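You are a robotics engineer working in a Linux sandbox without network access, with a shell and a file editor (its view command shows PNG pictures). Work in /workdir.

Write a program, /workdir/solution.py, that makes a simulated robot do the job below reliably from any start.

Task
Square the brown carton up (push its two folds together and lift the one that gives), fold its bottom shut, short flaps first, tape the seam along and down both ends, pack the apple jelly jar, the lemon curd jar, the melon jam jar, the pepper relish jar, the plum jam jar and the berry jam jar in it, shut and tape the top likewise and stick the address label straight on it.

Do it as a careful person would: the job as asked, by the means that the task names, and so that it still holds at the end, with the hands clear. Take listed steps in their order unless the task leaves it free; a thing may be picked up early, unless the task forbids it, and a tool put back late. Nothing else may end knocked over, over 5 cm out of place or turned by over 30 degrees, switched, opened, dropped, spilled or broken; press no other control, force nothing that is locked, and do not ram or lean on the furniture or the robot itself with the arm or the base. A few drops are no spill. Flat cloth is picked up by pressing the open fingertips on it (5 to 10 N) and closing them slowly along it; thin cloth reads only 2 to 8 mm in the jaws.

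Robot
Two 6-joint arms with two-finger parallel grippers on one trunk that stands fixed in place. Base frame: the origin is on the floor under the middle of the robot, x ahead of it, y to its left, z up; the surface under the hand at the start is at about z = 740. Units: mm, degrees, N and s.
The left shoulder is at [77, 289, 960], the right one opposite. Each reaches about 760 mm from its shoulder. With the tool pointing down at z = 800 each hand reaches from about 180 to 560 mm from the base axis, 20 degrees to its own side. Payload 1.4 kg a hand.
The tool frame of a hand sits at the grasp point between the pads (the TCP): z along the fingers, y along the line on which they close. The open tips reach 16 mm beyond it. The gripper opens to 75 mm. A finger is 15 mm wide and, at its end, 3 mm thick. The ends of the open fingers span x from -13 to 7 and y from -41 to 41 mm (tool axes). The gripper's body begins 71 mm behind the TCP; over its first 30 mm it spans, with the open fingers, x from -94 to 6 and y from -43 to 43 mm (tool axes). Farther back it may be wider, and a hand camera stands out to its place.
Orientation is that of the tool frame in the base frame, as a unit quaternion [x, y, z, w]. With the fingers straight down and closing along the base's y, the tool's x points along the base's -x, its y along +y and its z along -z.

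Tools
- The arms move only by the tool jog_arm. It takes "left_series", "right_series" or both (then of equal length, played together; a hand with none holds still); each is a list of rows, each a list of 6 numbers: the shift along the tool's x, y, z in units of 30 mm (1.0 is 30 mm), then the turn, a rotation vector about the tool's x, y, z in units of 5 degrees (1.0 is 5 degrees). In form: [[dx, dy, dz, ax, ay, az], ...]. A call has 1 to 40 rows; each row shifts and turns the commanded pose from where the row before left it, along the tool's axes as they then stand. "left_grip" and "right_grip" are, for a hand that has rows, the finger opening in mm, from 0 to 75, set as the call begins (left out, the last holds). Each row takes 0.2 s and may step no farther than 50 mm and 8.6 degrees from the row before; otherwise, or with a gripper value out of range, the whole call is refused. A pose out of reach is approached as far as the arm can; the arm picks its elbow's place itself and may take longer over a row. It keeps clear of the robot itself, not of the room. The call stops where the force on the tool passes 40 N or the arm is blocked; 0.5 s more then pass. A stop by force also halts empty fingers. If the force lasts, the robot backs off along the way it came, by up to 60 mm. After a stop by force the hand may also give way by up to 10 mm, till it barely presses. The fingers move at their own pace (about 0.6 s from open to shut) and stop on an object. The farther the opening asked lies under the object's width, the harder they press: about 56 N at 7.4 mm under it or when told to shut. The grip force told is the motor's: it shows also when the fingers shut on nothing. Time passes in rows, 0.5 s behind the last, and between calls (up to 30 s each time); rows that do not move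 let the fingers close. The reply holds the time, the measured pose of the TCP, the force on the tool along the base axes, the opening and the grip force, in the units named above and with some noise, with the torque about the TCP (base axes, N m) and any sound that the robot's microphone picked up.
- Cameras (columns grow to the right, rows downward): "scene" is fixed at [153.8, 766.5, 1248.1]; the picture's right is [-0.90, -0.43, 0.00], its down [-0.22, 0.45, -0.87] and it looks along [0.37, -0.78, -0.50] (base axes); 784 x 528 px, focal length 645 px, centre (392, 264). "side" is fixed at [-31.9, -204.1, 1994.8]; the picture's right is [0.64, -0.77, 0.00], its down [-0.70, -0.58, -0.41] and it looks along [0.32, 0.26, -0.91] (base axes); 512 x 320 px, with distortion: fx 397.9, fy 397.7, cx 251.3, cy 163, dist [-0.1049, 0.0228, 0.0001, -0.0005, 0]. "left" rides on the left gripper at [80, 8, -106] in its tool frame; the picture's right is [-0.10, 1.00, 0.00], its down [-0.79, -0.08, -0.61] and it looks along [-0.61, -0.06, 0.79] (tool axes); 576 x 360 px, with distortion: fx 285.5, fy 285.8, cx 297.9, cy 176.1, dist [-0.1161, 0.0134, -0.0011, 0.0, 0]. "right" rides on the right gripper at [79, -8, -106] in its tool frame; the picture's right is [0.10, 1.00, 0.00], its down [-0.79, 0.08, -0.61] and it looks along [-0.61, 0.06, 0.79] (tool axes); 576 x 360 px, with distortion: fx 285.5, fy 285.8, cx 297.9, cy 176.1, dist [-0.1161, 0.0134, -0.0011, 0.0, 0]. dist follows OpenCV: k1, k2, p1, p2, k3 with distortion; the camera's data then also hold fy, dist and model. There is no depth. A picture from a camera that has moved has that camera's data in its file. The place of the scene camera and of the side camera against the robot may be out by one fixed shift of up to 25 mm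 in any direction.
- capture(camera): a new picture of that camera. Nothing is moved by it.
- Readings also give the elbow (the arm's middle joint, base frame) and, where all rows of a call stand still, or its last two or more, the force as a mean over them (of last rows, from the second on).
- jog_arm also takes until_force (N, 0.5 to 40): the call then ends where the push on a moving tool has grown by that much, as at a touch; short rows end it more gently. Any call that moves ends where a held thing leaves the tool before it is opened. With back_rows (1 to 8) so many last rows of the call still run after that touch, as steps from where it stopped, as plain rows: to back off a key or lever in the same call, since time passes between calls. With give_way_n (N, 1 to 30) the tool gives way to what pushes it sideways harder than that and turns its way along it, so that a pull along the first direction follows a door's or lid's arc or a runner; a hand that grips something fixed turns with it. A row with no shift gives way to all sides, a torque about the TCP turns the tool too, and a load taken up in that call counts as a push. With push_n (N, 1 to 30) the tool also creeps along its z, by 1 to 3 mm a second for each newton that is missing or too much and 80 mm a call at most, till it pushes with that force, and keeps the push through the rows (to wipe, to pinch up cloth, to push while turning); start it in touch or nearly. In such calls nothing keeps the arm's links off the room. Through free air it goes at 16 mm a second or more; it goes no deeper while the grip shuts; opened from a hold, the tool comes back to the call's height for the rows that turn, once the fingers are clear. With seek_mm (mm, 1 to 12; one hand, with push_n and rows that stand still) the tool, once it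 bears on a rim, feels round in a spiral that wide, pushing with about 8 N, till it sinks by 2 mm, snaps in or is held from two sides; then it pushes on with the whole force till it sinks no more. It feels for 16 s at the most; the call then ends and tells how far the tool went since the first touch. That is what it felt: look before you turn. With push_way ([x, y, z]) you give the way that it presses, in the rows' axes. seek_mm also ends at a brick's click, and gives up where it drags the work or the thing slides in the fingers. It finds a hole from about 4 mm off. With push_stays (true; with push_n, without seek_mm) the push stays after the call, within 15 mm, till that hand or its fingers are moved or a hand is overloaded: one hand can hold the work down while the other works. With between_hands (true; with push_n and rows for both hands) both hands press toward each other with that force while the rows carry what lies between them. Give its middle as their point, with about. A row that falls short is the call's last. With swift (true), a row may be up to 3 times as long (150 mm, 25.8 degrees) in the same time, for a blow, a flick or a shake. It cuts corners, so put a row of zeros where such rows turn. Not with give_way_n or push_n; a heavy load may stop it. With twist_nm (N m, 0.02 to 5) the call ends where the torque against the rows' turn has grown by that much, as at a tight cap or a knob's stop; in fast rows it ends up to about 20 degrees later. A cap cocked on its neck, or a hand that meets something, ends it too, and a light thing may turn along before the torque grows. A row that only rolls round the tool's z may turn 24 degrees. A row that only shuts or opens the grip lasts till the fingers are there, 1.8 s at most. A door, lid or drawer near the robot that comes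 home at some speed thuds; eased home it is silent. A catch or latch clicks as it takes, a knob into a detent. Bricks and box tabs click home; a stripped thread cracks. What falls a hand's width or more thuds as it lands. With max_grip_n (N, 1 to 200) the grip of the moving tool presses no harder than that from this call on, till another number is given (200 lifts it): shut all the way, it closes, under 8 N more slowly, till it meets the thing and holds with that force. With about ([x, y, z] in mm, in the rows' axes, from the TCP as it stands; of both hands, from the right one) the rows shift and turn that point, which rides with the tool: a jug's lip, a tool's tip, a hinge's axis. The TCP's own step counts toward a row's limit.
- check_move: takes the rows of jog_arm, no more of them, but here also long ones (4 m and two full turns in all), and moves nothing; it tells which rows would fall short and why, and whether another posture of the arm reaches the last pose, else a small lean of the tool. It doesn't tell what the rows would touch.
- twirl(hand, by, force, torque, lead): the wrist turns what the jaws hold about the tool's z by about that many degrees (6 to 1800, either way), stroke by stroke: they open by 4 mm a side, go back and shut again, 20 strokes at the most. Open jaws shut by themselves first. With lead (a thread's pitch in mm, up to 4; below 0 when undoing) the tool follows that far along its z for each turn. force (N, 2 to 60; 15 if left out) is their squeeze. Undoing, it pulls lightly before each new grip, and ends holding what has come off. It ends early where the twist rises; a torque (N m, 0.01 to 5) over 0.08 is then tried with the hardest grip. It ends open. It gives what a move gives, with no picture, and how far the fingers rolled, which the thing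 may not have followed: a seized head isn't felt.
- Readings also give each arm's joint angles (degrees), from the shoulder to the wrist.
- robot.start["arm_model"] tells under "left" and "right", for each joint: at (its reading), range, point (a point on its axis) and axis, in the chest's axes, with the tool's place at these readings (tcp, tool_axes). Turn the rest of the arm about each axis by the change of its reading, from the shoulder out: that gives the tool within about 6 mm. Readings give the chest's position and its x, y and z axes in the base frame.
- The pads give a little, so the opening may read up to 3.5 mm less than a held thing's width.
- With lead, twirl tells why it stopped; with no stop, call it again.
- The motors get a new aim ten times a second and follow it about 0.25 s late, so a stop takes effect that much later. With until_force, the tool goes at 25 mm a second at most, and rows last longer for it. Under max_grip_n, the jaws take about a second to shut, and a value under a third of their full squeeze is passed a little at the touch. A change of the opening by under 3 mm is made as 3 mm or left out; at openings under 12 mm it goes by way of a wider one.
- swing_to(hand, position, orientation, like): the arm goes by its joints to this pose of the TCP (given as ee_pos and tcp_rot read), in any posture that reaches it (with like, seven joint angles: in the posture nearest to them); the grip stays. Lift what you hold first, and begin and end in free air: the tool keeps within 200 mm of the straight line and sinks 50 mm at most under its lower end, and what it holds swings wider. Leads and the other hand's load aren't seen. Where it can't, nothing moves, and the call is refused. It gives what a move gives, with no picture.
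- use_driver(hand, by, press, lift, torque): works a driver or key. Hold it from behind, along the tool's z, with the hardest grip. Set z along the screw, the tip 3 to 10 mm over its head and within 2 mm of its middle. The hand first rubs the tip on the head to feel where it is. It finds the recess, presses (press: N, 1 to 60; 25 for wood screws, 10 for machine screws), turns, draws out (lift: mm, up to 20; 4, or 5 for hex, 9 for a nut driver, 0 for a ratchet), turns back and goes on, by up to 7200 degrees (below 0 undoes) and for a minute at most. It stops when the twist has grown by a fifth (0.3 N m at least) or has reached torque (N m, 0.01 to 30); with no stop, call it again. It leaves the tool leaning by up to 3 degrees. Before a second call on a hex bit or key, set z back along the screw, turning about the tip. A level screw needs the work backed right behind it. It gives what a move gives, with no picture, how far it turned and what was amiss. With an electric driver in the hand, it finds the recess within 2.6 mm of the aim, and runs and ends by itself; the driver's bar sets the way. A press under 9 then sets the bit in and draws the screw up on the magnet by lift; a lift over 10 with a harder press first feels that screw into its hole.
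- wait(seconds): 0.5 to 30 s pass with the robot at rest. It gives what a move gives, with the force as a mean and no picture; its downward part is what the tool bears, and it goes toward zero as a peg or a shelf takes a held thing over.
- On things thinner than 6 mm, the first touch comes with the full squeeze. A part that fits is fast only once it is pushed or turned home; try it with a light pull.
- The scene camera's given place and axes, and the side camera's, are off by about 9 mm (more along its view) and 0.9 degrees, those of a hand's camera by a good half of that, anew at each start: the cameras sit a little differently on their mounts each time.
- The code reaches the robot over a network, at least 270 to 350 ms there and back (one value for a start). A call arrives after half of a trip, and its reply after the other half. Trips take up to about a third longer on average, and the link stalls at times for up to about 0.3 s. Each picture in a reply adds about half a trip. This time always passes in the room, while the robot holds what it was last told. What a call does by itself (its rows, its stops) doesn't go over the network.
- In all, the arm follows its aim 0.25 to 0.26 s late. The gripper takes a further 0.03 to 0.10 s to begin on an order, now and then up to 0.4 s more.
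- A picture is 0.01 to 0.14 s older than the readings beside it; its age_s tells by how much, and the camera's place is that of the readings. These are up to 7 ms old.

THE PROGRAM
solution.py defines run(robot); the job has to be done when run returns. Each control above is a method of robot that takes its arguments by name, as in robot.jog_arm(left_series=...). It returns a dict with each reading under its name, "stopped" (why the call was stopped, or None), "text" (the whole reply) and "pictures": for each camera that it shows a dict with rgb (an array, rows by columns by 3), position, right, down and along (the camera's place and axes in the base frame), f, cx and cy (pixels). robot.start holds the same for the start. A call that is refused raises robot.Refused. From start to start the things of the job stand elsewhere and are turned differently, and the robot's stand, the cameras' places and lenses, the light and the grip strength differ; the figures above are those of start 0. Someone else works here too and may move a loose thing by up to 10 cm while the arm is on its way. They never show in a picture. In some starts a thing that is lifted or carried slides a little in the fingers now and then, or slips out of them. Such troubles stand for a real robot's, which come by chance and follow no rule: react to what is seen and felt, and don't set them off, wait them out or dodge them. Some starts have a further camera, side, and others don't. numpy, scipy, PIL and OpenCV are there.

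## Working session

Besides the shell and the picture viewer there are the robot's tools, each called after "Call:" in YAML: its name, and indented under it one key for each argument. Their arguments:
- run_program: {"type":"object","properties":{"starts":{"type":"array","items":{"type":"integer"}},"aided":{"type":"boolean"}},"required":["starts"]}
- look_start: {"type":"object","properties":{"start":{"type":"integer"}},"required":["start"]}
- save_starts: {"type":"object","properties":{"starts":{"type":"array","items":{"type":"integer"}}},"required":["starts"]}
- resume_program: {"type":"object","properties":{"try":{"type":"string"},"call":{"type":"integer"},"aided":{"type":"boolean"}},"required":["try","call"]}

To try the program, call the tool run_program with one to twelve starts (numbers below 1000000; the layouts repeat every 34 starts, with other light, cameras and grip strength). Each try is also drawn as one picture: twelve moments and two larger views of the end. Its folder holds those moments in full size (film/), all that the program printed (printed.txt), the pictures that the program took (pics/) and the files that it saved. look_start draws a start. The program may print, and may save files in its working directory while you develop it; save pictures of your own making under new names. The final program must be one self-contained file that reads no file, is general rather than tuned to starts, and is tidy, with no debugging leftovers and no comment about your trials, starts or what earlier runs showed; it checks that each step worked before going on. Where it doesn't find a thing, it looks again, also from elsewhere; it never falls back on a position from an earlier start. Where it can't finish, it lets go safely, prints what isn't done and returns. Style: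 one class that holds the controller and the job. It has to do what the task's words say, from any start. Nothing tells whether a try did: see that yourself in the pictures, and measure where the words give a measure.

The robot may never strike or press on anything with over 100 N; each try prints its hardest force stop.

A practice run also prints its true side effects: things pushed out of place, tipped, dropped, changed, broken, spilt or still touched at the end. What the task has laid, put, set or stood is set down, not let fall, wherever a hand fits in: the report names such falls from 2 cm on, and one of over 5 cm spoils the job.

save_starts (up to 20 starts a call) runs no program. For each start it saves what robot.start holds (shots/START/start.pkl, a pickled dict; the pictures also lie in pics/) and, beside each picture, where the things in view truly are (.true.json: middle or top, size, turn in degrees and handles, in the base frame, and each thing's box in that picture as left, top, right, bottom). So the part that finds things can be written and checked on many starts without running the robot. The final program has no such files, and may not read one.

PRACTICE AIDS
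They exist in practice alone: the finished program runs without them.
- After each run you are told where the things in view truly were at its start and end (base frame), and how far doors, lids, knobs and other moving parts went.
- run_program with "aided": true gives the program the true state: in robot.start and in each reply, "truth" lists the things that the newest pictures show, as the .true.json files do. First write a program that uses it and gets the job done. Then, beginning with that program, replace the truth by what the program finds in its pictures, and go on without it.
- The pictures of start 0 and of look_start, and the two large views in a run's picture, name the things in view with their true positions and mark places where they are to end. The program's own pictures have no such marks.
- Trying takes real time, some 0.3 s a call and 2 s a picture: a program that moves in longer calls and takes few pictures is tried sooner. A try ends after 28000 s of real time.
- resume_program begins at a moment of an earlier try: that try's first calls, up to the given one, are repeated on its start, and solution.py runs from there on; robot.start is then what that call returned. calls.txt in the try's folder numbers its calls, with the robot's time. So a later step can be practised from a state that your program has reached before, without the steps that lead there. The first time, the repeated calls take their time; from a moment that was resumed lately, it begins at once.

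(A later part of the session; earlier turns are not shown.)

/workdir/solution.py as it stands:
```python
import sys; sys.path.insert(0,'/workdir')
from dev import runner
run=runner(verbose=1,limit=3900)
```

View /workdir/tmp/m.png

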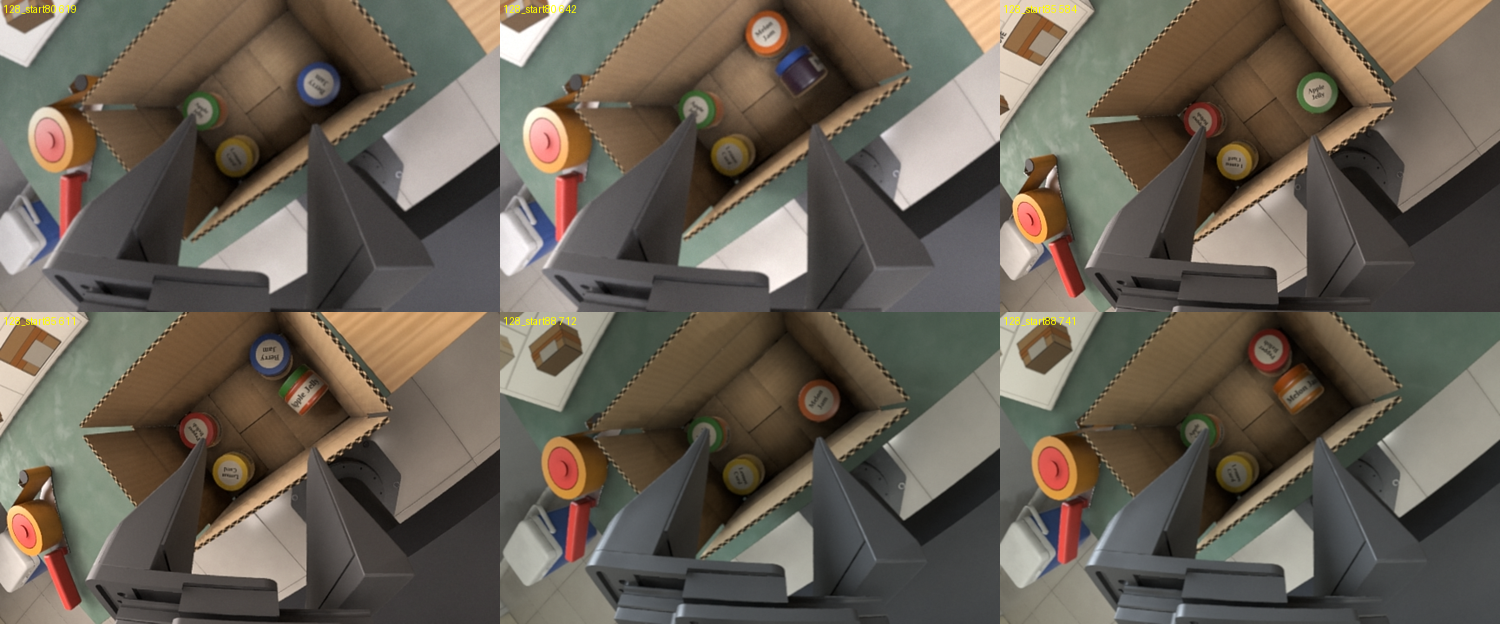

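```bash
cd /workdir && cat src/39_poses*.py && cat src/60_jars*.py
```

```text
# ---------------------------------------------------------------- how the hands meet the things

PAD = vec(-3, 0, 0)
NIP = vec(-3, 0, 8)
KNUCKLE = vec(-3, 0, 13)
ROLLER = vec(141.5, -50.5, GUN_MIDDLE)
ON_TOP, ON_END = LONG_HINGE + 13.5, LONG / 2 + 16  # the roller's axis on the shut carton, from the carton's middle
ROLLS = (46, 54, 62)  # how far the hands may be rolled as they clasp the carton to tip it
ASIDE = -410.0  # jars wait to the right of this y
# The folds give only when pushed at the level of their creases. With the outer finger on the table,
# the inner one is at that height above it when the hand has that tilt and opening.
AT_FOLD = {"left": (4.0, 24, 4.0), "right": (8.7, 20, 19.4)}
# The hand on the gun's handle, in the gun's axes: as it may be taken to be moved, and as it is used.
GUN_CARRIES = [Way(vec(-68, -17, GUN_MIDDLE - 4), R) for R in (lean(0, 24), lean(0, 5), lean(180, 5), lean(180, 24))]
GUN_USE = Way(vec(-65, -17, GUN_MIDDLE - 8), ry(-15) @ DOWN @ rz(180))
GUN_BALLS = vec([-135, -17, 0, 22], [-45, -17, 0, 22], [105, -25, 0, 28], [141, -50, -14, 15], [141, -50, 14, 15],
                *[(33 + 30 * cos(a), 8 + 30 * sin(a), 0, 29) for a in range(0, 360, 60)]) + (0, 0, GUN_MIDDLE, 0)
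# Where the jars go: along the carton, the TCP's place across it, the hand's tilt along and across it,
# and the height at which the jar is held.
Slot = namedtuple("Slot", "along across tilt side hold")
SLOTS = [Slot(along, across, tilt, side, hold) for along, tilt, hold in ((-73, 40, 772), (68, 2, 784), (-5, 0, 778))
         for across, side in ((-23, -13), (28, 18))]


def stretch(spot):
    """How far a spot on the table is from the right arm's foot."""
    return np.linalg.norm((spot - shoulder("right"))[:2])


def raised(way, by):
    return way._replace(p=way.p + Z * by, force=NONE)


def backed(way, by):
    return way._replace(p=way.p - way.R[:, 2] * by, force=NONE)


def over(way, share=1.0):
    """Above and behind a way point, where the hand's camera sees what the hand is going for."""
    return raised(backed(way, 40 * share), 40 * share)


def stepped(places):
    """A path through places (x, y, yaw) in short steps."""
    return np.vstack([places[0], *(np.linspace(a, b, 2 + int(np.linalg.norm((b - a) * (1, 1, 3)) / 15))[1:]
                                   for a, b in zip(places, places[1:]))])


def heading(carton):
    """The azimuth of the direction across the carton's length."""
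    return atan(carton.axes[0, 0], -carton.axes[1, 0])


def within(carton, along, across, up):
    return carton.centre + carton.axes @ vec(along, across, up)


def aimed(azimuth, tilt, x):
    """The axes of a tool that is tilted toward an azimuth, with its x as near as may be to a direction."""
    z = lean(azimuth, tilt)[:, 2]
    return frame(z, cross(z, x))


def sheared(carton, corner):
    """The carton with another corner angle and its front wall where it was."""
    shift = vec(cos(corner) - cos(carton.corner), sin(corner) - sin(carton.corner), 0) * SHORT / 2
    return carton._replace(centre=within(carton, *shift), corner=corner)


def tipped(carton, tilt, point, spot, share):
    """The carton tipped away from the robot about its length. One of its points has gone a share
    of the way to a spot, and that share of its heading is gone."""
    axes = rz(heading(carton) * (1 - share)) @ ry(tilt) @ rz(-heading(carton)) @ carton.axes
    pivot = within(carton, *point) * (1 - share) + vec(*spot[:2], 0) * share
    return resting(carton._replace(centre=pivot - axes @ point, axes=axes))


def lifted(carton, by):
    return carton._replace(centre=carton.centre + Z * by)


def folded(carton, flap, fold):
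    return carton._replace(upper=np.where(np.arange(4) == flap, fold, carton.upper))


def at_fold(hand, flat, inward, up, lean_more=0, squeeze=0, press=0):
    """A fingertip at a crease of the flat carton, or some way inward of it and above it."""
    (height, tilt, opening), side = AT_FOLD[hand], SIDE[hand]
    R = rz(flat[2]) @ rx(-side * (tilt + lean_more)) @ ry(-np.interp(flat[0], (400, 520), (14, 25))) @ DOWN
    outward = rz(flat[2]) @ Y * side
    point = vec(*flat[:2], TABLE + height + up) + rz(flat[2]) @ X * -15 + outward * ((LONG + SHORT) / 2 - inward)
    return place(point, R, -outward * squeeze - Z * press, (4, -side * (opening / 2 + 3), 16))


def opening_shift(flat):
    """How far the carton slides to the right as it opens, to stay within the right hand's reach."""
    return np.clip(flat[1] - 70, 0, 150)


def opening_ways(flat, corner, squeeze=0, felt=None):
    """Both hands at the folds of the carton opened that far; felt tells where they met the folds."""
    (left, left_up), (right, right_up) = ((felt or {}).get(hand, (0, 0)) for hand in HANDS)
    shift, climb = np.interp(corner, (55, 90), (0, opening_shift(flat))), np.interp(corner, (45, 58), (0, 12))
    rise, hard = SHORT * sin(corner) - np.interp(corner, (50, 90), (0, 12)), max(squeeze - 12, 0)
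    return {"left": at_fold("left", flat, left + shift + climb * cos(corner) / max(sin(corner), 0.5), left_up + climb,
                            np.interp(corner, (60, 90), (0, 10)), squeeze - hard / 2, 0.7 * hard),
            "right": at_fold("right", flat, right - shift + SHORT * (1 - cos(corner)) * (1 - min(hard, 3) / 5), right_up + rise,
                             np.interp(corner, (10, 23, 50, 90), (0, 22, 22, 10)), squeeze, hard / 5)}


def opened(flat):
    """The lying carton as it springs back after the opening."""
    return resting(sheared(flat_carton(*(flat - rz(flat[2]) @ Y * opening_shift(flat))), 44))


def on_flap(carton, flap, fold, tilt, up=62, along=0, off=0, push=0, extra=NONE, slant=0):
    """Fingertips on an upper flap, side by side along its crease."""
    (middle, out, level), a = walls(carton)[flap], carton.axes[:, 2]
    rising, inward = a * cos(fold) - out * sin(fold), -out * cos(fold) - a * sin(fold)
    hinge = middle + a * (SHORT_HINGE, LONG_HINGE)[flap // 2] + level * along
    R = aimed(atan(-out[1], -out[0]) + slant, tilt, out)
    return place(hinge + rising * up - inward * (9 + off), R, inward * push + extra, KNUCKLE)


def nip_front(hand, carton):
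    """The fingers about the top of the front flap, on the hand's own side."""
    (middle, _, e), (_, n, a) = walls(carton)[FRONT], carton.axes.T
    side = SIDE[hand]
    R = turn(-side * 33 * n) @ frame(-a, side * n)
    aside = np.interp(90 + side * (carton.corner - 90), (42, 80), (46, 70))
    return place(middle - e * side * aside + a * (LONG_HINGE + FLAP - 19), R, at=NIP)


def nip_bend(carton):
    """How steeply the hand has to come at a flap of the lying carton, to keep the wrist off the trunk."""
    return np.interp(carton.centre[0], (380, 410, 480), (42, 35, 15))


def nip_upper(carton, bend=0):
    """The right hand's fingers about the flap of the wall that is uppermost in the lying carton."""
    (middle, _, e), (_, n, a) = walls(carton)[BACK], carton.axes.T
    R = turn(-bend * e) @ turn(30 * n) @ frame(-a, -n)
    return place(middle - e * 30 + a * (LONG_HINGE + FLAP - 22), R, at=NIP)


def nip_back(carton, fold, press=0):
    """The left hand's fingers about the left end of the back flap, with their flat sides toward the seam."""
    e, n, a = carton.axes.T
    rising = a * cos(fold) - n * sin(fold)
    z = e * cos(28) - rising * sin(28)
    return place(within(carton, -90, (SHORT + CARD) / 2, LONG_HINGE) + rising * 53, frame(z, cross(z, rising)), -a * press, NIP)


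def on_short_flaps(carton, height, along=0, push=0):
    """The right hand's open fingers, one on each short flap."""
    e, _, a = carton.axes.T
    return place(within(carton, along, -25, SHORT_HINGE + 2 + height), turn(20 * e) @ frame(-a, -e), -a * push)


def on_long_flaps(carton, fold, push=0):
    """The right hand's half open fingers across the seam, one of them going with the front flap."""
    _, n, a = carton.axes.T
    point = within(carton, 85, 54 * (sin(fold) - 1) - 2 * cos(fold), LONG_HINGE + 2 + 54 * cos(fold))
    return place(point, lean(heading(carton) + 90, 45), push * (n * np.interp(fold, (48, 74, 82), (0.33, 0.14, -0.08)) - a))


def on_front_edge(carton, height, force=NONE):
    """The right hand's shut fingers on the shut carton, laid low to leave the seam free."""
    return place(within(carton, 38, -57, LONG_HINGE + 2.5 + height), lean(heading(carton) + 15, 68, -78), force)


def on_gun(gun, grasp):
    return Way(vec(*gun[:2], 0) + rz(gun[2]) @ grasp.p, rz(gun[2]) @ grasp.R)


def rolling(carton, along, up, slope, force=NONE, across=0):
    """The left hand with the gun's roller at a place of the carton and its nose sloping to the right."""
    e, _, a = carton.axes.T
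    nose, keel = e * sin(slope) - a * cos(slope), e * cos(slope) + a * sin(slope)
    R = np.column_stack([nose, keel, cross(nose, keel)]) @ GUN_USE.R
    return place(within(carton, along, across, up), R, carton.axes @ force, GUN_USE.R.T @ (ROLLER - GUN_USE.p))


def clasp(hand, pivot, azimuth, roll, off=0, push=0):
    """Open fingertips against the end wall on the hand's side, rolled about the carton's length."""
    inward, under = rz(azimuth) @ -Y * SIDE[hand], rz(azimuth) @ ry(-roll) @ -Z
    z, x = inward * cos(16) + under * sin(16), under * cos(16) - inward * sin(16)
    return place(pivot - inward * (LONG / 2 + CARD + off), frame(z, cross(z, x)), inward * push, (-8, 0, 16))


def carry_height(tilt):
    """Where a jar is held to be moved on the table, with the hand's camera clear of that."""
    return TABLE + np.interp(tilt, (58, 65), (35, 40))


def on_jar(spot, azimuth, tilt, height):
    """The fingers about a jar; a hand that lies low takes it nearer to its tips."""
    return place(vec(*spot[:2], height), lean(azimuth, tilt), at=PAD + Z * np.interp(tilt, (45, 63, 65), (0, 11, 20)))


def in_carton(carton, along, across, height, tilt, side=0):
    """The right hand with a jar in the open carton."""
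    R = turn(side * carton.axes[:, 0]) @ lean(heading(carton) + 90, tilt)
    return place(vec(*within(carton, along, across, 0)[:2], height), R, at=PAD)


def into_slot(carton, slot):
    """The way down to a jar's slot, with the wrist and the camera clear of the flaps."""
    entry, tilt = min(slot.along, 30) + 15 * (slot.along < -30), max(slot.tilt, 15)
    return [in_carton(carton, entry, 0, 975, tilt), in_carton(carton, entry, 0, 935, tilt),
            in_carton(carton, slot.along, 0, 850, slot.tilt),
            *(in_carton(carton, slot.along, slot.across, slot.hold + up, slot.tilt, slot.side) for up in (38, 12))]


def level_hand(point, azimuth, tilt=57):
    """The right hand nearly level, with its fingers one above the other."""
    return place(point, lean(azimuth, tilt, 90))


def laying(carton, along, up):
    """The right hand with the label over the back flap."""
    return level_hand(within(carton, along, 26, LONG_HINGE + 2 + up), heading(carton) + 89)


def on_label(carton, along, up, push=0):
    """The left hand's shut fingers on the label."""
    return place(within(carton, along, 28, LONG_HINGE + 2 + up), aimed(heading(carton) - 70, 20, Y), -Z * push)


def shutting_needs(carton):
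    """The hands' way points that are hardest to reach in shutting and taping a carton."""
    return [("left", backed(nip_back(carton, 75), 45)), ("left", nip_back(carton, 40)), ("left", on_flap(carton, LEFT, 0, 45, off=30)),
            ("left", rolling(carton, -ON_END, -5, 50)), ("left", rolling(carton, 140, 84, 20)),
            ("right", on_short_flaps(carton, 105, 15)), ("right", on_flap(carton, RIGHT, 124, 24))]


def packing_needs(carton):
    return [("right", way) for slot in SLOTS[::2] for way in into_slot(carton, slot)[::2]]


def label_needs(carton):
    return [("right", laying(carton, 20, 100)), ("right", laying(carton, 130, 40)), ("left", on_label(carton, 38, 25))]

    # ------------------------------------------------------------ carrying

    def take(self, hand, name, widths, weight=0, centre=NONE, balls=()):
        """Shut the fingers on a thing whose width lies between two, and from now on reckon with its load."""
        self.require(np.linalg.norm(self.miss(hand)) < 13, f"the {hand} hand's fingers did not get about the {name}")
        opening = self.grip(hand, max(widths[0] - 5, 0), max_grip_n=200)
        self.require(widths[0] < opening < widths[1], f"the {hand} hand missed the {name}")
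        self.holding, self.load[hand], self.carried[hand] = name, (weight, centre), np.reshape(balls, (-1, 4))
        self.taken = hand, self.way[hand], opening

    def release(self, hand, opening):
        self.holding, self.load[hand], self.carried[hand] = None, (0.0, NONE), np.zeros((0, 4))
        self.grip(hand, opening, max_grip_n=200)

    def set_down(self, hand, way):
        """Lower what is held till something bears it, and no longer press on it."""
        self.go(hand, raised(way, 8), step=10)
        self.load[hand] = (0.0, NONE)
        self.go(hand, raised(way, -2), step=5)
        if self.miss(hand)[2] > 5:
            self.go(hand, raised(self.way[hand], self.miss(hand)[2] - 3))

    def bring_down(self, hand, way):
        """Carry what is held to a place on the table. If it has swung down in the fingers, a looser grip lets it swing back."""
        self.travel(hand, raised(way, 20))
        if self.miss(hand)[2] > 12:
            self.grip(hand, 0, max_grip_n=5)
            self.rest(hand)
        self.settle(hand)
        self.set_down(hand, way)

    def strokes(self, hand, name, path, contact, opening):
        """Ways for fingertips to go with a point of a thing through places (x, y, yaw), each as far as
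        it can, the longest first. Open fingers turn with the thing."""
        room, strokes = self.room(hand, opening, [name, "table"]), []
        for azimuth, tilt in product(range(-180, 180, 20), (0, 15, 28)):
            ways = (place(at * (1, 1, 0) + rz(at[2]) @ contact, lean(azimuth + at[2] * bool(opening), tilt)) for at in path)
            strokes.append(list(takewhile(lambda way: room(way, raised(way, 50)) > 8, ways)))
        return sorted(filter(len, strokes), key=lambda ways: -len(ways) - room(ways[0], ways[-1]) / 10)[:12]

    def slide(self, name, path, top, span, weight):
        """Press on top of a thing and slide it along a path: with both hands, span apart, if they
        can, else with one. Gives the place reached."""
        path = np.array(list(takewhile(lambda at: abs(at[2] - path[0, 2]) < 64, path)))
        across = rz(-(path[0, 2] + path[-1, 2]) / 2) @ Y * span / 2

        def length(pair):
            """For how many steps two strokes keep the arms apart, and a little more the wider apart they are."""
            gaps = (gap(*(self.arm(h, self.reach(h, way)[0], hand_balls(h, 0)) for h, way in zip(HANDS, ways))) for ways in zip(*pair))
            gaps = list(takewhile(lambda apart: apart > 22, gaps))
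            return len(gaps) + min([*gaps, 45]) / 50
        pair = max(product(*(self.strokes(h, name, path, Z * top + across * SIDE[h], 0) for h in HANDS)), key=length, default=())
        if length(pair) >= min(len(path), 6):
            strokes, opening = {hand: ways[:int(length(pair))] for hand, ways in zip(HANDS, pair)}, 0
        else:
            singles = [(hand, ways) for hand, offset in product(HANDS, (NONE, X, -X, Y, -Y))
                       for ways in self.strokes(hand, name, path, Z * top + offset * span / 4, 75)[:1]]
            self.require(singles, "cannot slide the carton")
            strokes, opening = dict([max(singles, key=lambda single: len(single[1]))]), 75
        for hand in sorted(HANDS, key=lambda h: -np.linalg.norm(self.way[h].p - self.parking[h].p)):
            self.travel(hand, raised(strokes[hand][0], 45) if hand in strokes else self.parking[hand], grip=opening)
        self.settle(*strokes)
        depths = self.feel({hand: ways[0]._replace(force=-5 * Z) for hand, ways in strokes.items()})
        self.require(max(map(abs, depths.values())) < 11, "the fingers did not come down on the carton")
        press, drag = (8 + weight / 2) / len(strokes), (8 + 1.5 * weight) / 4 / len(strokes)

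        def dragging(hand, way, toward):
            return raised(way, -depths[hand])._replace(force=unit(toward * (1, 1, 0) + 0.5 * Z) * (drag, drag, 0) - press * Z)
        self.move({hand: [dragging(hand, b, b.p - a.p) for a, b in zip(ways[:1] + ways, ways)]
                   for hand, ways in strokes.items()}, step=16, rest=2)
        for _ in range(2):
            short = {h: (ways[-1].p + ways[-1].R @ TIP - self.point(h)) * (1, 1, 0) for h, ways in strokes.items()}
            self.move({h: [dragging(h, raised(self.shifted(h, 0.7 * by), depths[h]), by)] for h, by in short.items()}, rest=2)
        self.move({hand: [self.shifted(hand, NONE), self.shifted(hand, 50 * Z)] for hand in strokes})
        return path[min(map(len, strokes.values())) - 1]

    # ------------------------------------------------------------ the jars

    def jar_hold(self, hand, name, spot, tilt, height):
        """The roomiest way to hold a jar that stands on a spot, with its room."""
        room = self.room(hand, WIDE, [name])
        ways = [on_jar(spot, azimuth, tilt, height) for azimuth in range(-180, 180, 10)]
        return max(((room(way, over(way), raised(way, 60)), way) for way in ways), key=lambda result: result[0])

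    def draw_nearer(self, hand, name):
        """Draw a jar that is pinched at arm's length over the table, and let it go."""
        back = -45 * unit(self.way[hand].R[:, 2] * (1, 1, 0))
        self.go(hand, self.shifted(hand, back), step=5)
        self.places[name] = self.places[name] + 0.8 * back
        self.release(hand, WIDE)

    def pick_jar(self, hand, name, tilt, height):
        if tilt > 45:
            self.seek(hand, name)
        self.approach(hand, name, lambda spot: over(self.jar_hold(hand, name, spot, tilt, height)[1]), WIDE)
        way = place(vec(*self.places[name][:2], height), self.way[hand].R, at=self.way[hand].at)
        self.go(hand, over(way, 0.7), over(way, 0.42), step=10, exact=True)
        self.go(hand, way, step=6, exact=True)
        if tilt > 60 and 24 < self.grip(hand, 18, max_grip_n=20) < 47:
            self.draw_nearer(hand, name)
            raise self.Failed(f"the fingertips only caught the near side of the {name}")
        middle = way.at + way.R.T @ Z * ((TABLE + JAR_TOP) / 2 - height)
        self.take(hand, name, (45, 55), JAR_WEIGHT, middle, [*middle, 33])
        self.go(hand, raised(way, 25), step=10)

    def free_spots(self, name, xs, ys):
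        """Spots on the table where a jar has room, those nearest to the right arm first."""
        obstacles, edge = self.obstacles([name, "table"]), self.places["table edge"][0]
        return sorted((vec(x, y, 0) for y, x in product(ys, xs)
                       if x > edge + 42 and block_gap(vec([x, y, JAR_TOP, 26]), obstacles) > 22), key=stretch)

    def jar_move(self, name):
        """A hand, a tilt and a way point that bring a jar aside, or else nearer; None if there is none."""
        first, count = max(self.places["table edge"][0] + 45, 280), len(self.jars_in_the_way())
        aside = self.free_spots(name, first + np.arange(3) * 84, ASIDE - np.arange(5) * 84)
        aside = aside[:count][::-1] + aside[count:count + 2]
        nearer = [spot for spot in self.free_spots(name, range(420, 601, 45), range(-300, 1, 50))
                  if stretch(spot) < stretch(self.places[name]) - 30]
        for least, (hand, spots) in product((6, 0, -6), (("right", aside), ("right", nearer), ("left", nearer))):
            tilts = [tilt for tilt in (10, 25, 40, -15, 50, 56, 63, 65)
                     if self.jar_hold(hand, name, self.places[name], tilt, carry_height(tilt))[0] > least]
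            for spot, tilt in product(spots, tilts):
                room, way = self.jar_hold(hand, name, spot, tilt, carry_height(tilt))
                if room > least:
                    return hand, tilt, way
        return None

    def jars_in_the_way(self):
        names = [name for name in JAR_HUES if self.places[name][1] > ASIDE + 25]
        return sorted(names, key=lambda name: stretch(self.places[name]))

    def clear_table(self):
        """Stand the jars at the side, and fetch those behind the carton once that has been drawn nearer."""
        for _ in range(14):
            waiting = self.jars_in_the_way()
            if not waiting:
                return
            name, move = next(((name, move) for name in waiting if (move := self.jar_move(name))), (None, None))
            if not move:
                self.slide_flat(self.turning_room)
                self.require(any(map(self.jar_move, waiting)), f"cannot reach the {waiting[0]}")
                continue
            hand, tilt, way = move
            self.park(OTHER[hand])
            self.pick_jar(hand, name, tilt, carry_height(tilt))
            self.travel(hand, raised(way, 25))
            self.set_down(hand, way)
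            self.places[name] = vec(*(way.p + way.R @ way.at)[:2], 0)
            self.release(hand, 64)
            self.go(hand, over(way))
            if not self.glance(hand, name):
                self.seek(hand, name)
        raise self.Failed("the jars do not stay aside")

    def pack(self):
        for slot in SLOTS[len(self.packed):]:
            name = max((name for name in JAR_HUES if name not in self.packed), key=lambda name: stretch(self.places[name]) / 50
                       + min(self.jar_hold("right", name, self.places[name], slot.tilt, slot.hold)[0], 6))
            self.shift(self.packing_ease)
            self.pick_jar("right", name, slot.tilt, slot.hold)
            above, entry, *inside, down = into_slot(self.carton, slot)
            self.travel("right", above)
            self.go("right", entry, exact=True)
            self.go("right", *inside, step=10, exact=True)
            self.set_down("right", down)
            self.packed.append(name)
            del self.places[name]
            self.release("right", 60)
            self.go("right", *inside[::-1], entry, above, step=10)
```

```bash
cd /workdir && grep -n "self.note" src/*.py | wc -l && grep -n "self.note" src/*.py && cat build.sh && cat tools/go.sh
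```

```text
7
src/50_seeing.py:108:            self.note(name, score, share)
src/50_seeing.py:121:            self.note('jar', score, share)
src/50_seeing.py:125:                self.note('vote', name, votes[name])
src/55_watching.py:65:                self.note("carton", reach, share)
src/70_shutting.py:226:        self.note("tape", sticks, along_seam, bears, self.sounds)
src/75_turning.py:96:        self.note("label", self.places["stuck label"], self.carton.centre, heading(self.carton))
src/80_job.py:62:                self.note("TROUBLE", steps[0][0], trouble)
#!/bin/bash
cd /workdir; cat src/*.py > packer.py
#!/bin/bash
# go.sh 'runner arguments'
cd /workdir; ./build.sh; python -c "import packer" || exit 1
printf "import sys; sys.path.insert(0,'/workdir')\nfrom dev import runner\nrun=runner($1)\n" > solution.py
```

```bash
cd /workdir && cat src/40_motion*.py
```

```text
class Packer:
    """The controller of both arms and the packing job."""

    class Failed(Exception):
        """A step that could not be done."""

    def __init__(self, robot):
        self.robot = robot
        self.reading = robot.start
        self.error = {h: np.zeros(len(ARM_SPREAD)) for h in HANDS}
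        self.error["scene"] = np.zeros(6)
        self.load = {h: (0.0, NONE) for h in HANDS}
        self.sense = {h: np.zeros(6) for h in HANDS}
        self.trim = {h: np.zeros(6) for h in HANDS}
        self.holding = self.taken = None
        self.carried = {h: np.zeros((0, 4)) for h in HANDS}
        self.places, self.parking, self.packed, self.sounds = {"clutter": NONE}, {}, [], []
        self.carton = self.gun_home = None
        self.gains = {camera: white_balance(robot.start["pictures"][camera]["rgb"]) for camera in self.error}
        self.aim, self.meant, self.way, self.seat = {}, {}, {}, {}
        for hand in HANDS:
            self.resync(hand)
            (p, R), (eye, axes) = self.pose(hand), camera_pose(robot.start["pictures"][hand])
            self.seat[hand] = (R.T @ (eye - p), R.T @ axes)

    def note(self, *words):
        pass

    def require(self, condition, otherwise):
        if not condition:
            raise self.Failed(otherwise)

    # ------------------------------------------------------------ where the hands are

    def joints(self, hand):
        R = Rotation.from_quat(self.reading[hand + "_tcp_rot"]).as_matrix()
        return inverse(hand, np.array(self.reading[hand + "_ee_pos"]), R)[0]

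    def opening(self, hand):
        return self.reading[hand + "_opening"]

    def burden(self, hand, q, force=NONE, at=TIP):
        """Joint torques for what the hand carries and for the force that it exerts."""
        weight, centre = self.load[hand]
        return torques(hand, q, weight * Z, centre) + torques(hand, q, force, at)

    def links(self, hand, q):
        """The angles of the links when the motors read q."""
        way = self.way.get(hand, Way(NONE, DOWN))
        return q + droop(hand, q, self.burden(hand, q, way.force, way.at)) - PLAY * self.sense[hand]

    def pose(self, hand):
        """The TCP's true pose, as far as it is known."""
        return true_pose(hand, self.links(hand, self.joints(hand)), self.error[hand])

    def point(self, hand, at=TIP):
        p, R = self.pose(hand)
        return p + R @ at

    def resync(self, hand):
        """After a call that fell short the arm's aim is where it stands."""
        self.aim[hand] = self.meant[hand] = self.joints(hand)
        self.trim[hand] = np.zeros(6)
        self.way.pop(hand, None)
        self.way[hand] = Way(*self.pose(hand))

    def anchor(self, hand):
        """Give an arm a fresh aim where it stands, whatever it was last told."""
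        self.resync(hand)
        aim = self.aims_along(hand, [self.way[hand]])[0]
        p, R = forward(hand, aim)
        with suppress(self.robot.Refused):
            self.reading = self.robot.swing_to(hand=hand, position=p.tolist(), like=list(self.reading[hand + "_joint angles"]),
                                               orientation=Rotation.from_matrix(R).as_quat().tolist())
            self.aim[hand] = aim

    def solve(self, hand, way):
        """The joint readings at which the hand truly is at a way point."""
        q = true_inverse(hand, way.p, way.R, self.error[hand])
        return q - droop(hand, q, self.burden(hand, q, way.force, way.at))

    # ------------------------------------------------------------ moving

    def aims_along(self, hand, ways):
        """Joint aims that make up for the arm's give and friction along a path."""
        aims = []
        for way in ways:
            q = self.solve(hand, way)
            step = (q - self.meant[hand]) / 0.25
            self.sense[hand] = np.clip(self.sense[hand] + step, -1, 1)
            self.meant[hand], self.way[hand] = q, way
            lead = GIVE * self.burden(hand, q, way.force, way.at) + (FRICTION + PLAY) * self.sense[hand]
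            aims.append(q + lead + self.trim[hand])
        return aims

    def rows(self, hand, start, aims):
        p, R = forward(hand, start)
        rows = []
        for q in aims:
            p1, R1 = forward(hand, q)
            rows.append(np.r_[R.T @ (p1 - p) / 30, turn_of(R.T @ R1) / 5])
            p, R = p1, R1
        return np.array(rows)

    def play(self, aims, grip=None, rest=1, **options):
        """Run series of joint aims; fails where the robot stops or stays well short."""
        series = {h: [self.aim[h]] for h in aims}
        for k in range(max(len(a) for a in aims.values()) + rest):
            goal = {h: np.clip(a[min(k, len(a) - 1)], LOW + 0.5, HIGH - 0.5) for h, a in aims.items()}
            for count in range(1, 99):
                pieces = {h: np.linspace(series[h][-1], goal[h], count + 1)[1:] for h in aims}
                rows = np.vstack([self.rows(h, series[h][-1], pieces[h]) for h in aims])
                if (np.linalg.norm(rows.reshape(-1, 2, 3), axis=2) * (30, 5) < (45, 8)).all():
                    break
            for h in aims:
                series[h] += list(pieces[h])
        for first in range(1, min(map(len, series.values())), 40):
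            call = {h + "_grip": float(opening) for h, opening in (grip or {}).items()}
            for h in aims:
                part = series[h][first:first + 40]
                call[h + "_series"] = self.rows(h, self.aim[h], part).tolist()
                self.aim[h] = part[-1]
            self.reading = self.robot.jog_arm(**call, **options)
            self.sounds += re.findall(r"\w+", " ".join(re.findall(r"heard: (.*)", self.reading["text"])))
            why = self.reading["stopped"] or ""
            if "held thing left" in why and not self.holding:
                first += int(re.search(r"row (\d+)", why)[1]) - 1
                rest_of_way = {h: series[h][first:] if h in aims else [self.aim[h]] for h in HANDS}
                self.aim = {h: self.joints(h) for h in HANDS}
                return self.play(rest_of_way, grip, 0)
            if why:
                for h in HANDS:
                    self.resync(h)
                raise self.Failed(why)
        if "out of reach" in self.reading["text"]:
            self.require(all(np.linalg.norm(self.miss(h)) < 28 for h in aims), "a place was out of reach")

    def move(self, paths, step=20, swing=5, **options):
        """Take one hand or both along straight pieces through way points, in step."""
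        fine = {h: [self.way[h]] for h in paths}
        for k in range(max(len(p) for p in paths.values())):
            legs = {h: (fine[h][-1], p[min(k, len(p) - 1)]) for h, p in paths.items()}
            count = 1 + int(max(max(np.linalg.norm(b.p - a.p) / step,
                                    np.linalg.norm(turn_of(a.R.T @ b.R)) / swing,
                                    np.linalg.norm(b.force - a.force) / 3) for a, b in legs.values()))
            for h, (a, b) in legs.items():
                fine[h] += [blend(a, b, (i + 1) / count) for i in range(count)]
        self.play({h: self.aims_along(h, fine[h][1:]) for h in paths}, **options)

    def settle(self, *hands):
        """Bring hands in free air the last millimetres to their way points."""
        for near_enough in (2, 2.5, 7):
            aims = {}
            for h in hands:
                off = np.linalg.norm(self.miss(h))
                self.require(off < 28, f"the {h} hand is held up")
                if off < near_enough:
                    continue
                short = np.clip(self.meant[h] + PLAY * self.sense[h] - self.joints(h), -5, 5)
                short[np.abs(short) < 0.12] = 0
                sense = np.where(short == 0, self.sense[h], np.sign(short))
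                self.trim[h] = np.clip(self.trim[h] + 0.4 * short, -3, 3)
                aims[h] = [self.aim[h] + short + 0.8 * FRICTION * (sense - self.sense[h])]
                self.sense[h] = sense
            if not aims:
                break
            self.play(aims, rest=2)

    def go(self, hand, *ways, grip=None, exact=False, **options):
        self.move({hand: ways}, grip=None if grip is None else {hand: grip}, rest=2 if exact else 1, **options)
        if exact:
            self.settle(hand)

    def grip(self, hand, opening, **options):
        self.play({hand: [self.aim[hand]]}, grip={hand: opening}, rest=3, **options)
        return self.opening(hand)

    def rest(self, hand):
        self.play({hand: [self.aim[hand]]}, rest=1)

    def heard(self, *kinds):
        """The sounds of these kinds since this was last asked."""
        sounds, self.sounds = self.sounds, []
        return [sound for sound in sounds if sound in kinds]

    def shifted(self, hand, by):
        return self.way[hand]._replace(p=self.way[hand].p + by, force=NONE)

    def miss(self, hand):
        """From where the hand is meant to be to where it is."""
        way = self.way[hand]
        return self.point(hand, way.at) - way.p - way.R @ way.at

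    def feel(self, ways, tries=2):
        """Press hands on surfaces with their way points' forces; gives how far beyond these the surfaces lie."""
        depths = dict.fromkeys(ways, 0.0)
        for _ in range(tries):
            self.move({h: [w._replace(p=w.p + unit(w.force) * depths[h])] for h, w in ways.items()}, step=5, rest=2)
            depths = {h: depths[h] + self.miss(h) @ unit(w.force) for h, w in ways.items()}
        return depths

    # ------------------------------------------------------------ keeping clear

    def reach(self, hand, way):
        """The arm's posture at a way point, and how many degrees it keeps from its limits."""
        return inverse(hand, way.p - self.error[hand][FOOT], way.R)

    def posture(self, hand):
        return self.reach(hand, self.way[hand])[0]

    def arm(self, hand, q, balls):
        return arm_balls(hand, q, balls) + (*self.error[hand][FOOT], 0)

    def arm_now(self, hand):
        return self.arm(hand, self.posture(hand), self.balls(hand))

    def balls(self, hand, opening=None):
        opening = self.opening(hand) if opening is None else opening
        return np.vstack([hand_balls(hand, opening), self.carried[hand]])

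    def obstacles(self, but=()):
        things = {name: placed_blocks(KINDS[name].solid, vec(x, y, 0), rz(yaw)) for name, (x, y, yaw) in self.places.items()}
        things.update(table=[TABLE_TOP], carton=carton_blocks(self.carton) if self.carton else [])
        return stacked(ROBOT_BODY + [b for name, blocks in things.items() if name not in but for b in blocks])

    def clearance(self, hand, opening=None, but=()):
        """A function that tells how far a posture of the arm keeps from everything else."""
        other = OTHER[hand]
        balls, beside, blocks = self.balls(hand, opening), self.arm_now(other), self.obstacles([*but, self.holding])

        def clearance(q):
            arm = self.arm(hand, q, balls)
            return min(np.inf if other in but else gap(arm, beside),
                       gap(arm[:len(balls)], arm[-4:]), block_gap(arm[:-3], blocks))
        return clearance

    def room(self, hand, opening, but=()):
        """A function that tells how much room, in reach and among things, a hand has at way points."""
        clearance = self.clearance(hand, opening, [*but, OTHER[hand]])

        def room(*ways):
            postures, margins = zip(*(self.reach(hand, way) for way in ways))
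            reach = min(margins)
            return min(CLEAR, 2 * reach, *(map(clearance, postures) if reach > 0 else ())) + min(reach, 30) / 20
        return room

    def room_for(self, blocks, but=()):
        """How far blocks on the table keep from the things there."""
        points = block_shape(blocks, 25).points
        return min(CLEAR, block_gap(np.column_stack([points, 0 * points[:, 0]]), self.obstacles([*but, "table"])))

    def rise(self, hand):
        """Lift a hand straight up till it is clear of things, as far as it reaches."""
        clearance = self.clearance(hand, but=[OTHER[hand]])
        ways = [raised(self.way[hand], up) for up in range(20, 201, 20)]
        ways = [self.way[hand], *takewhile(lambda way: self.reach(hand, way)[1] > 2, ways)]
        self.go(hand, next((way for way in ways if clearance(self.reach(hand, way)[0]) > 12), ways[-1]), step=10)

    def travel(self, hand, way, grip=None, exact=False):
        """Take a hand to a way point round whatever is known to be in the way."""
        goal, margin = self.reach(hand, way)
        self.require(margin > -5, f"the {hand} hand cannot reach its place")
        above = [self.reach(hand, raised(backed(end, back), up)) for end in (self.way[hand], way)
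                 for up, back in ((40, 0), (90, 0), (150, 0), (220, 0), (0, 50), (40, 50), (90, 100))]
        clearance = self.clearance(hand, max(self.opening(hand), grip or 0))
        path = route(self.posture(hand), goal, clearance, [q for q, left in above if left > -20])
        self.require(path is not None, f"there is no free way for the {hand} hand")
        ways = []
        for a, b in zip(path, path[1:]):
            count = 1 + int(np.abs(b - a) @ vec(1, 1, 1, 0.6, 0.6, 0.6) / 8)
            poses = [forward(hand, q) for q in np.linspace(a, b, count + 1)[[*range(1, count + 1), count]]]
            ways += [Way(p + self.error[hand][FOOT], R) for p, R in poses]
        self.play({hand: self.aims_along(hand, ways[:-2] + [way])}, rest=2 if exact else 1,
                  grip=None if grip is None else {hand: grip})
        if exact:
            self.settle(hand)
```

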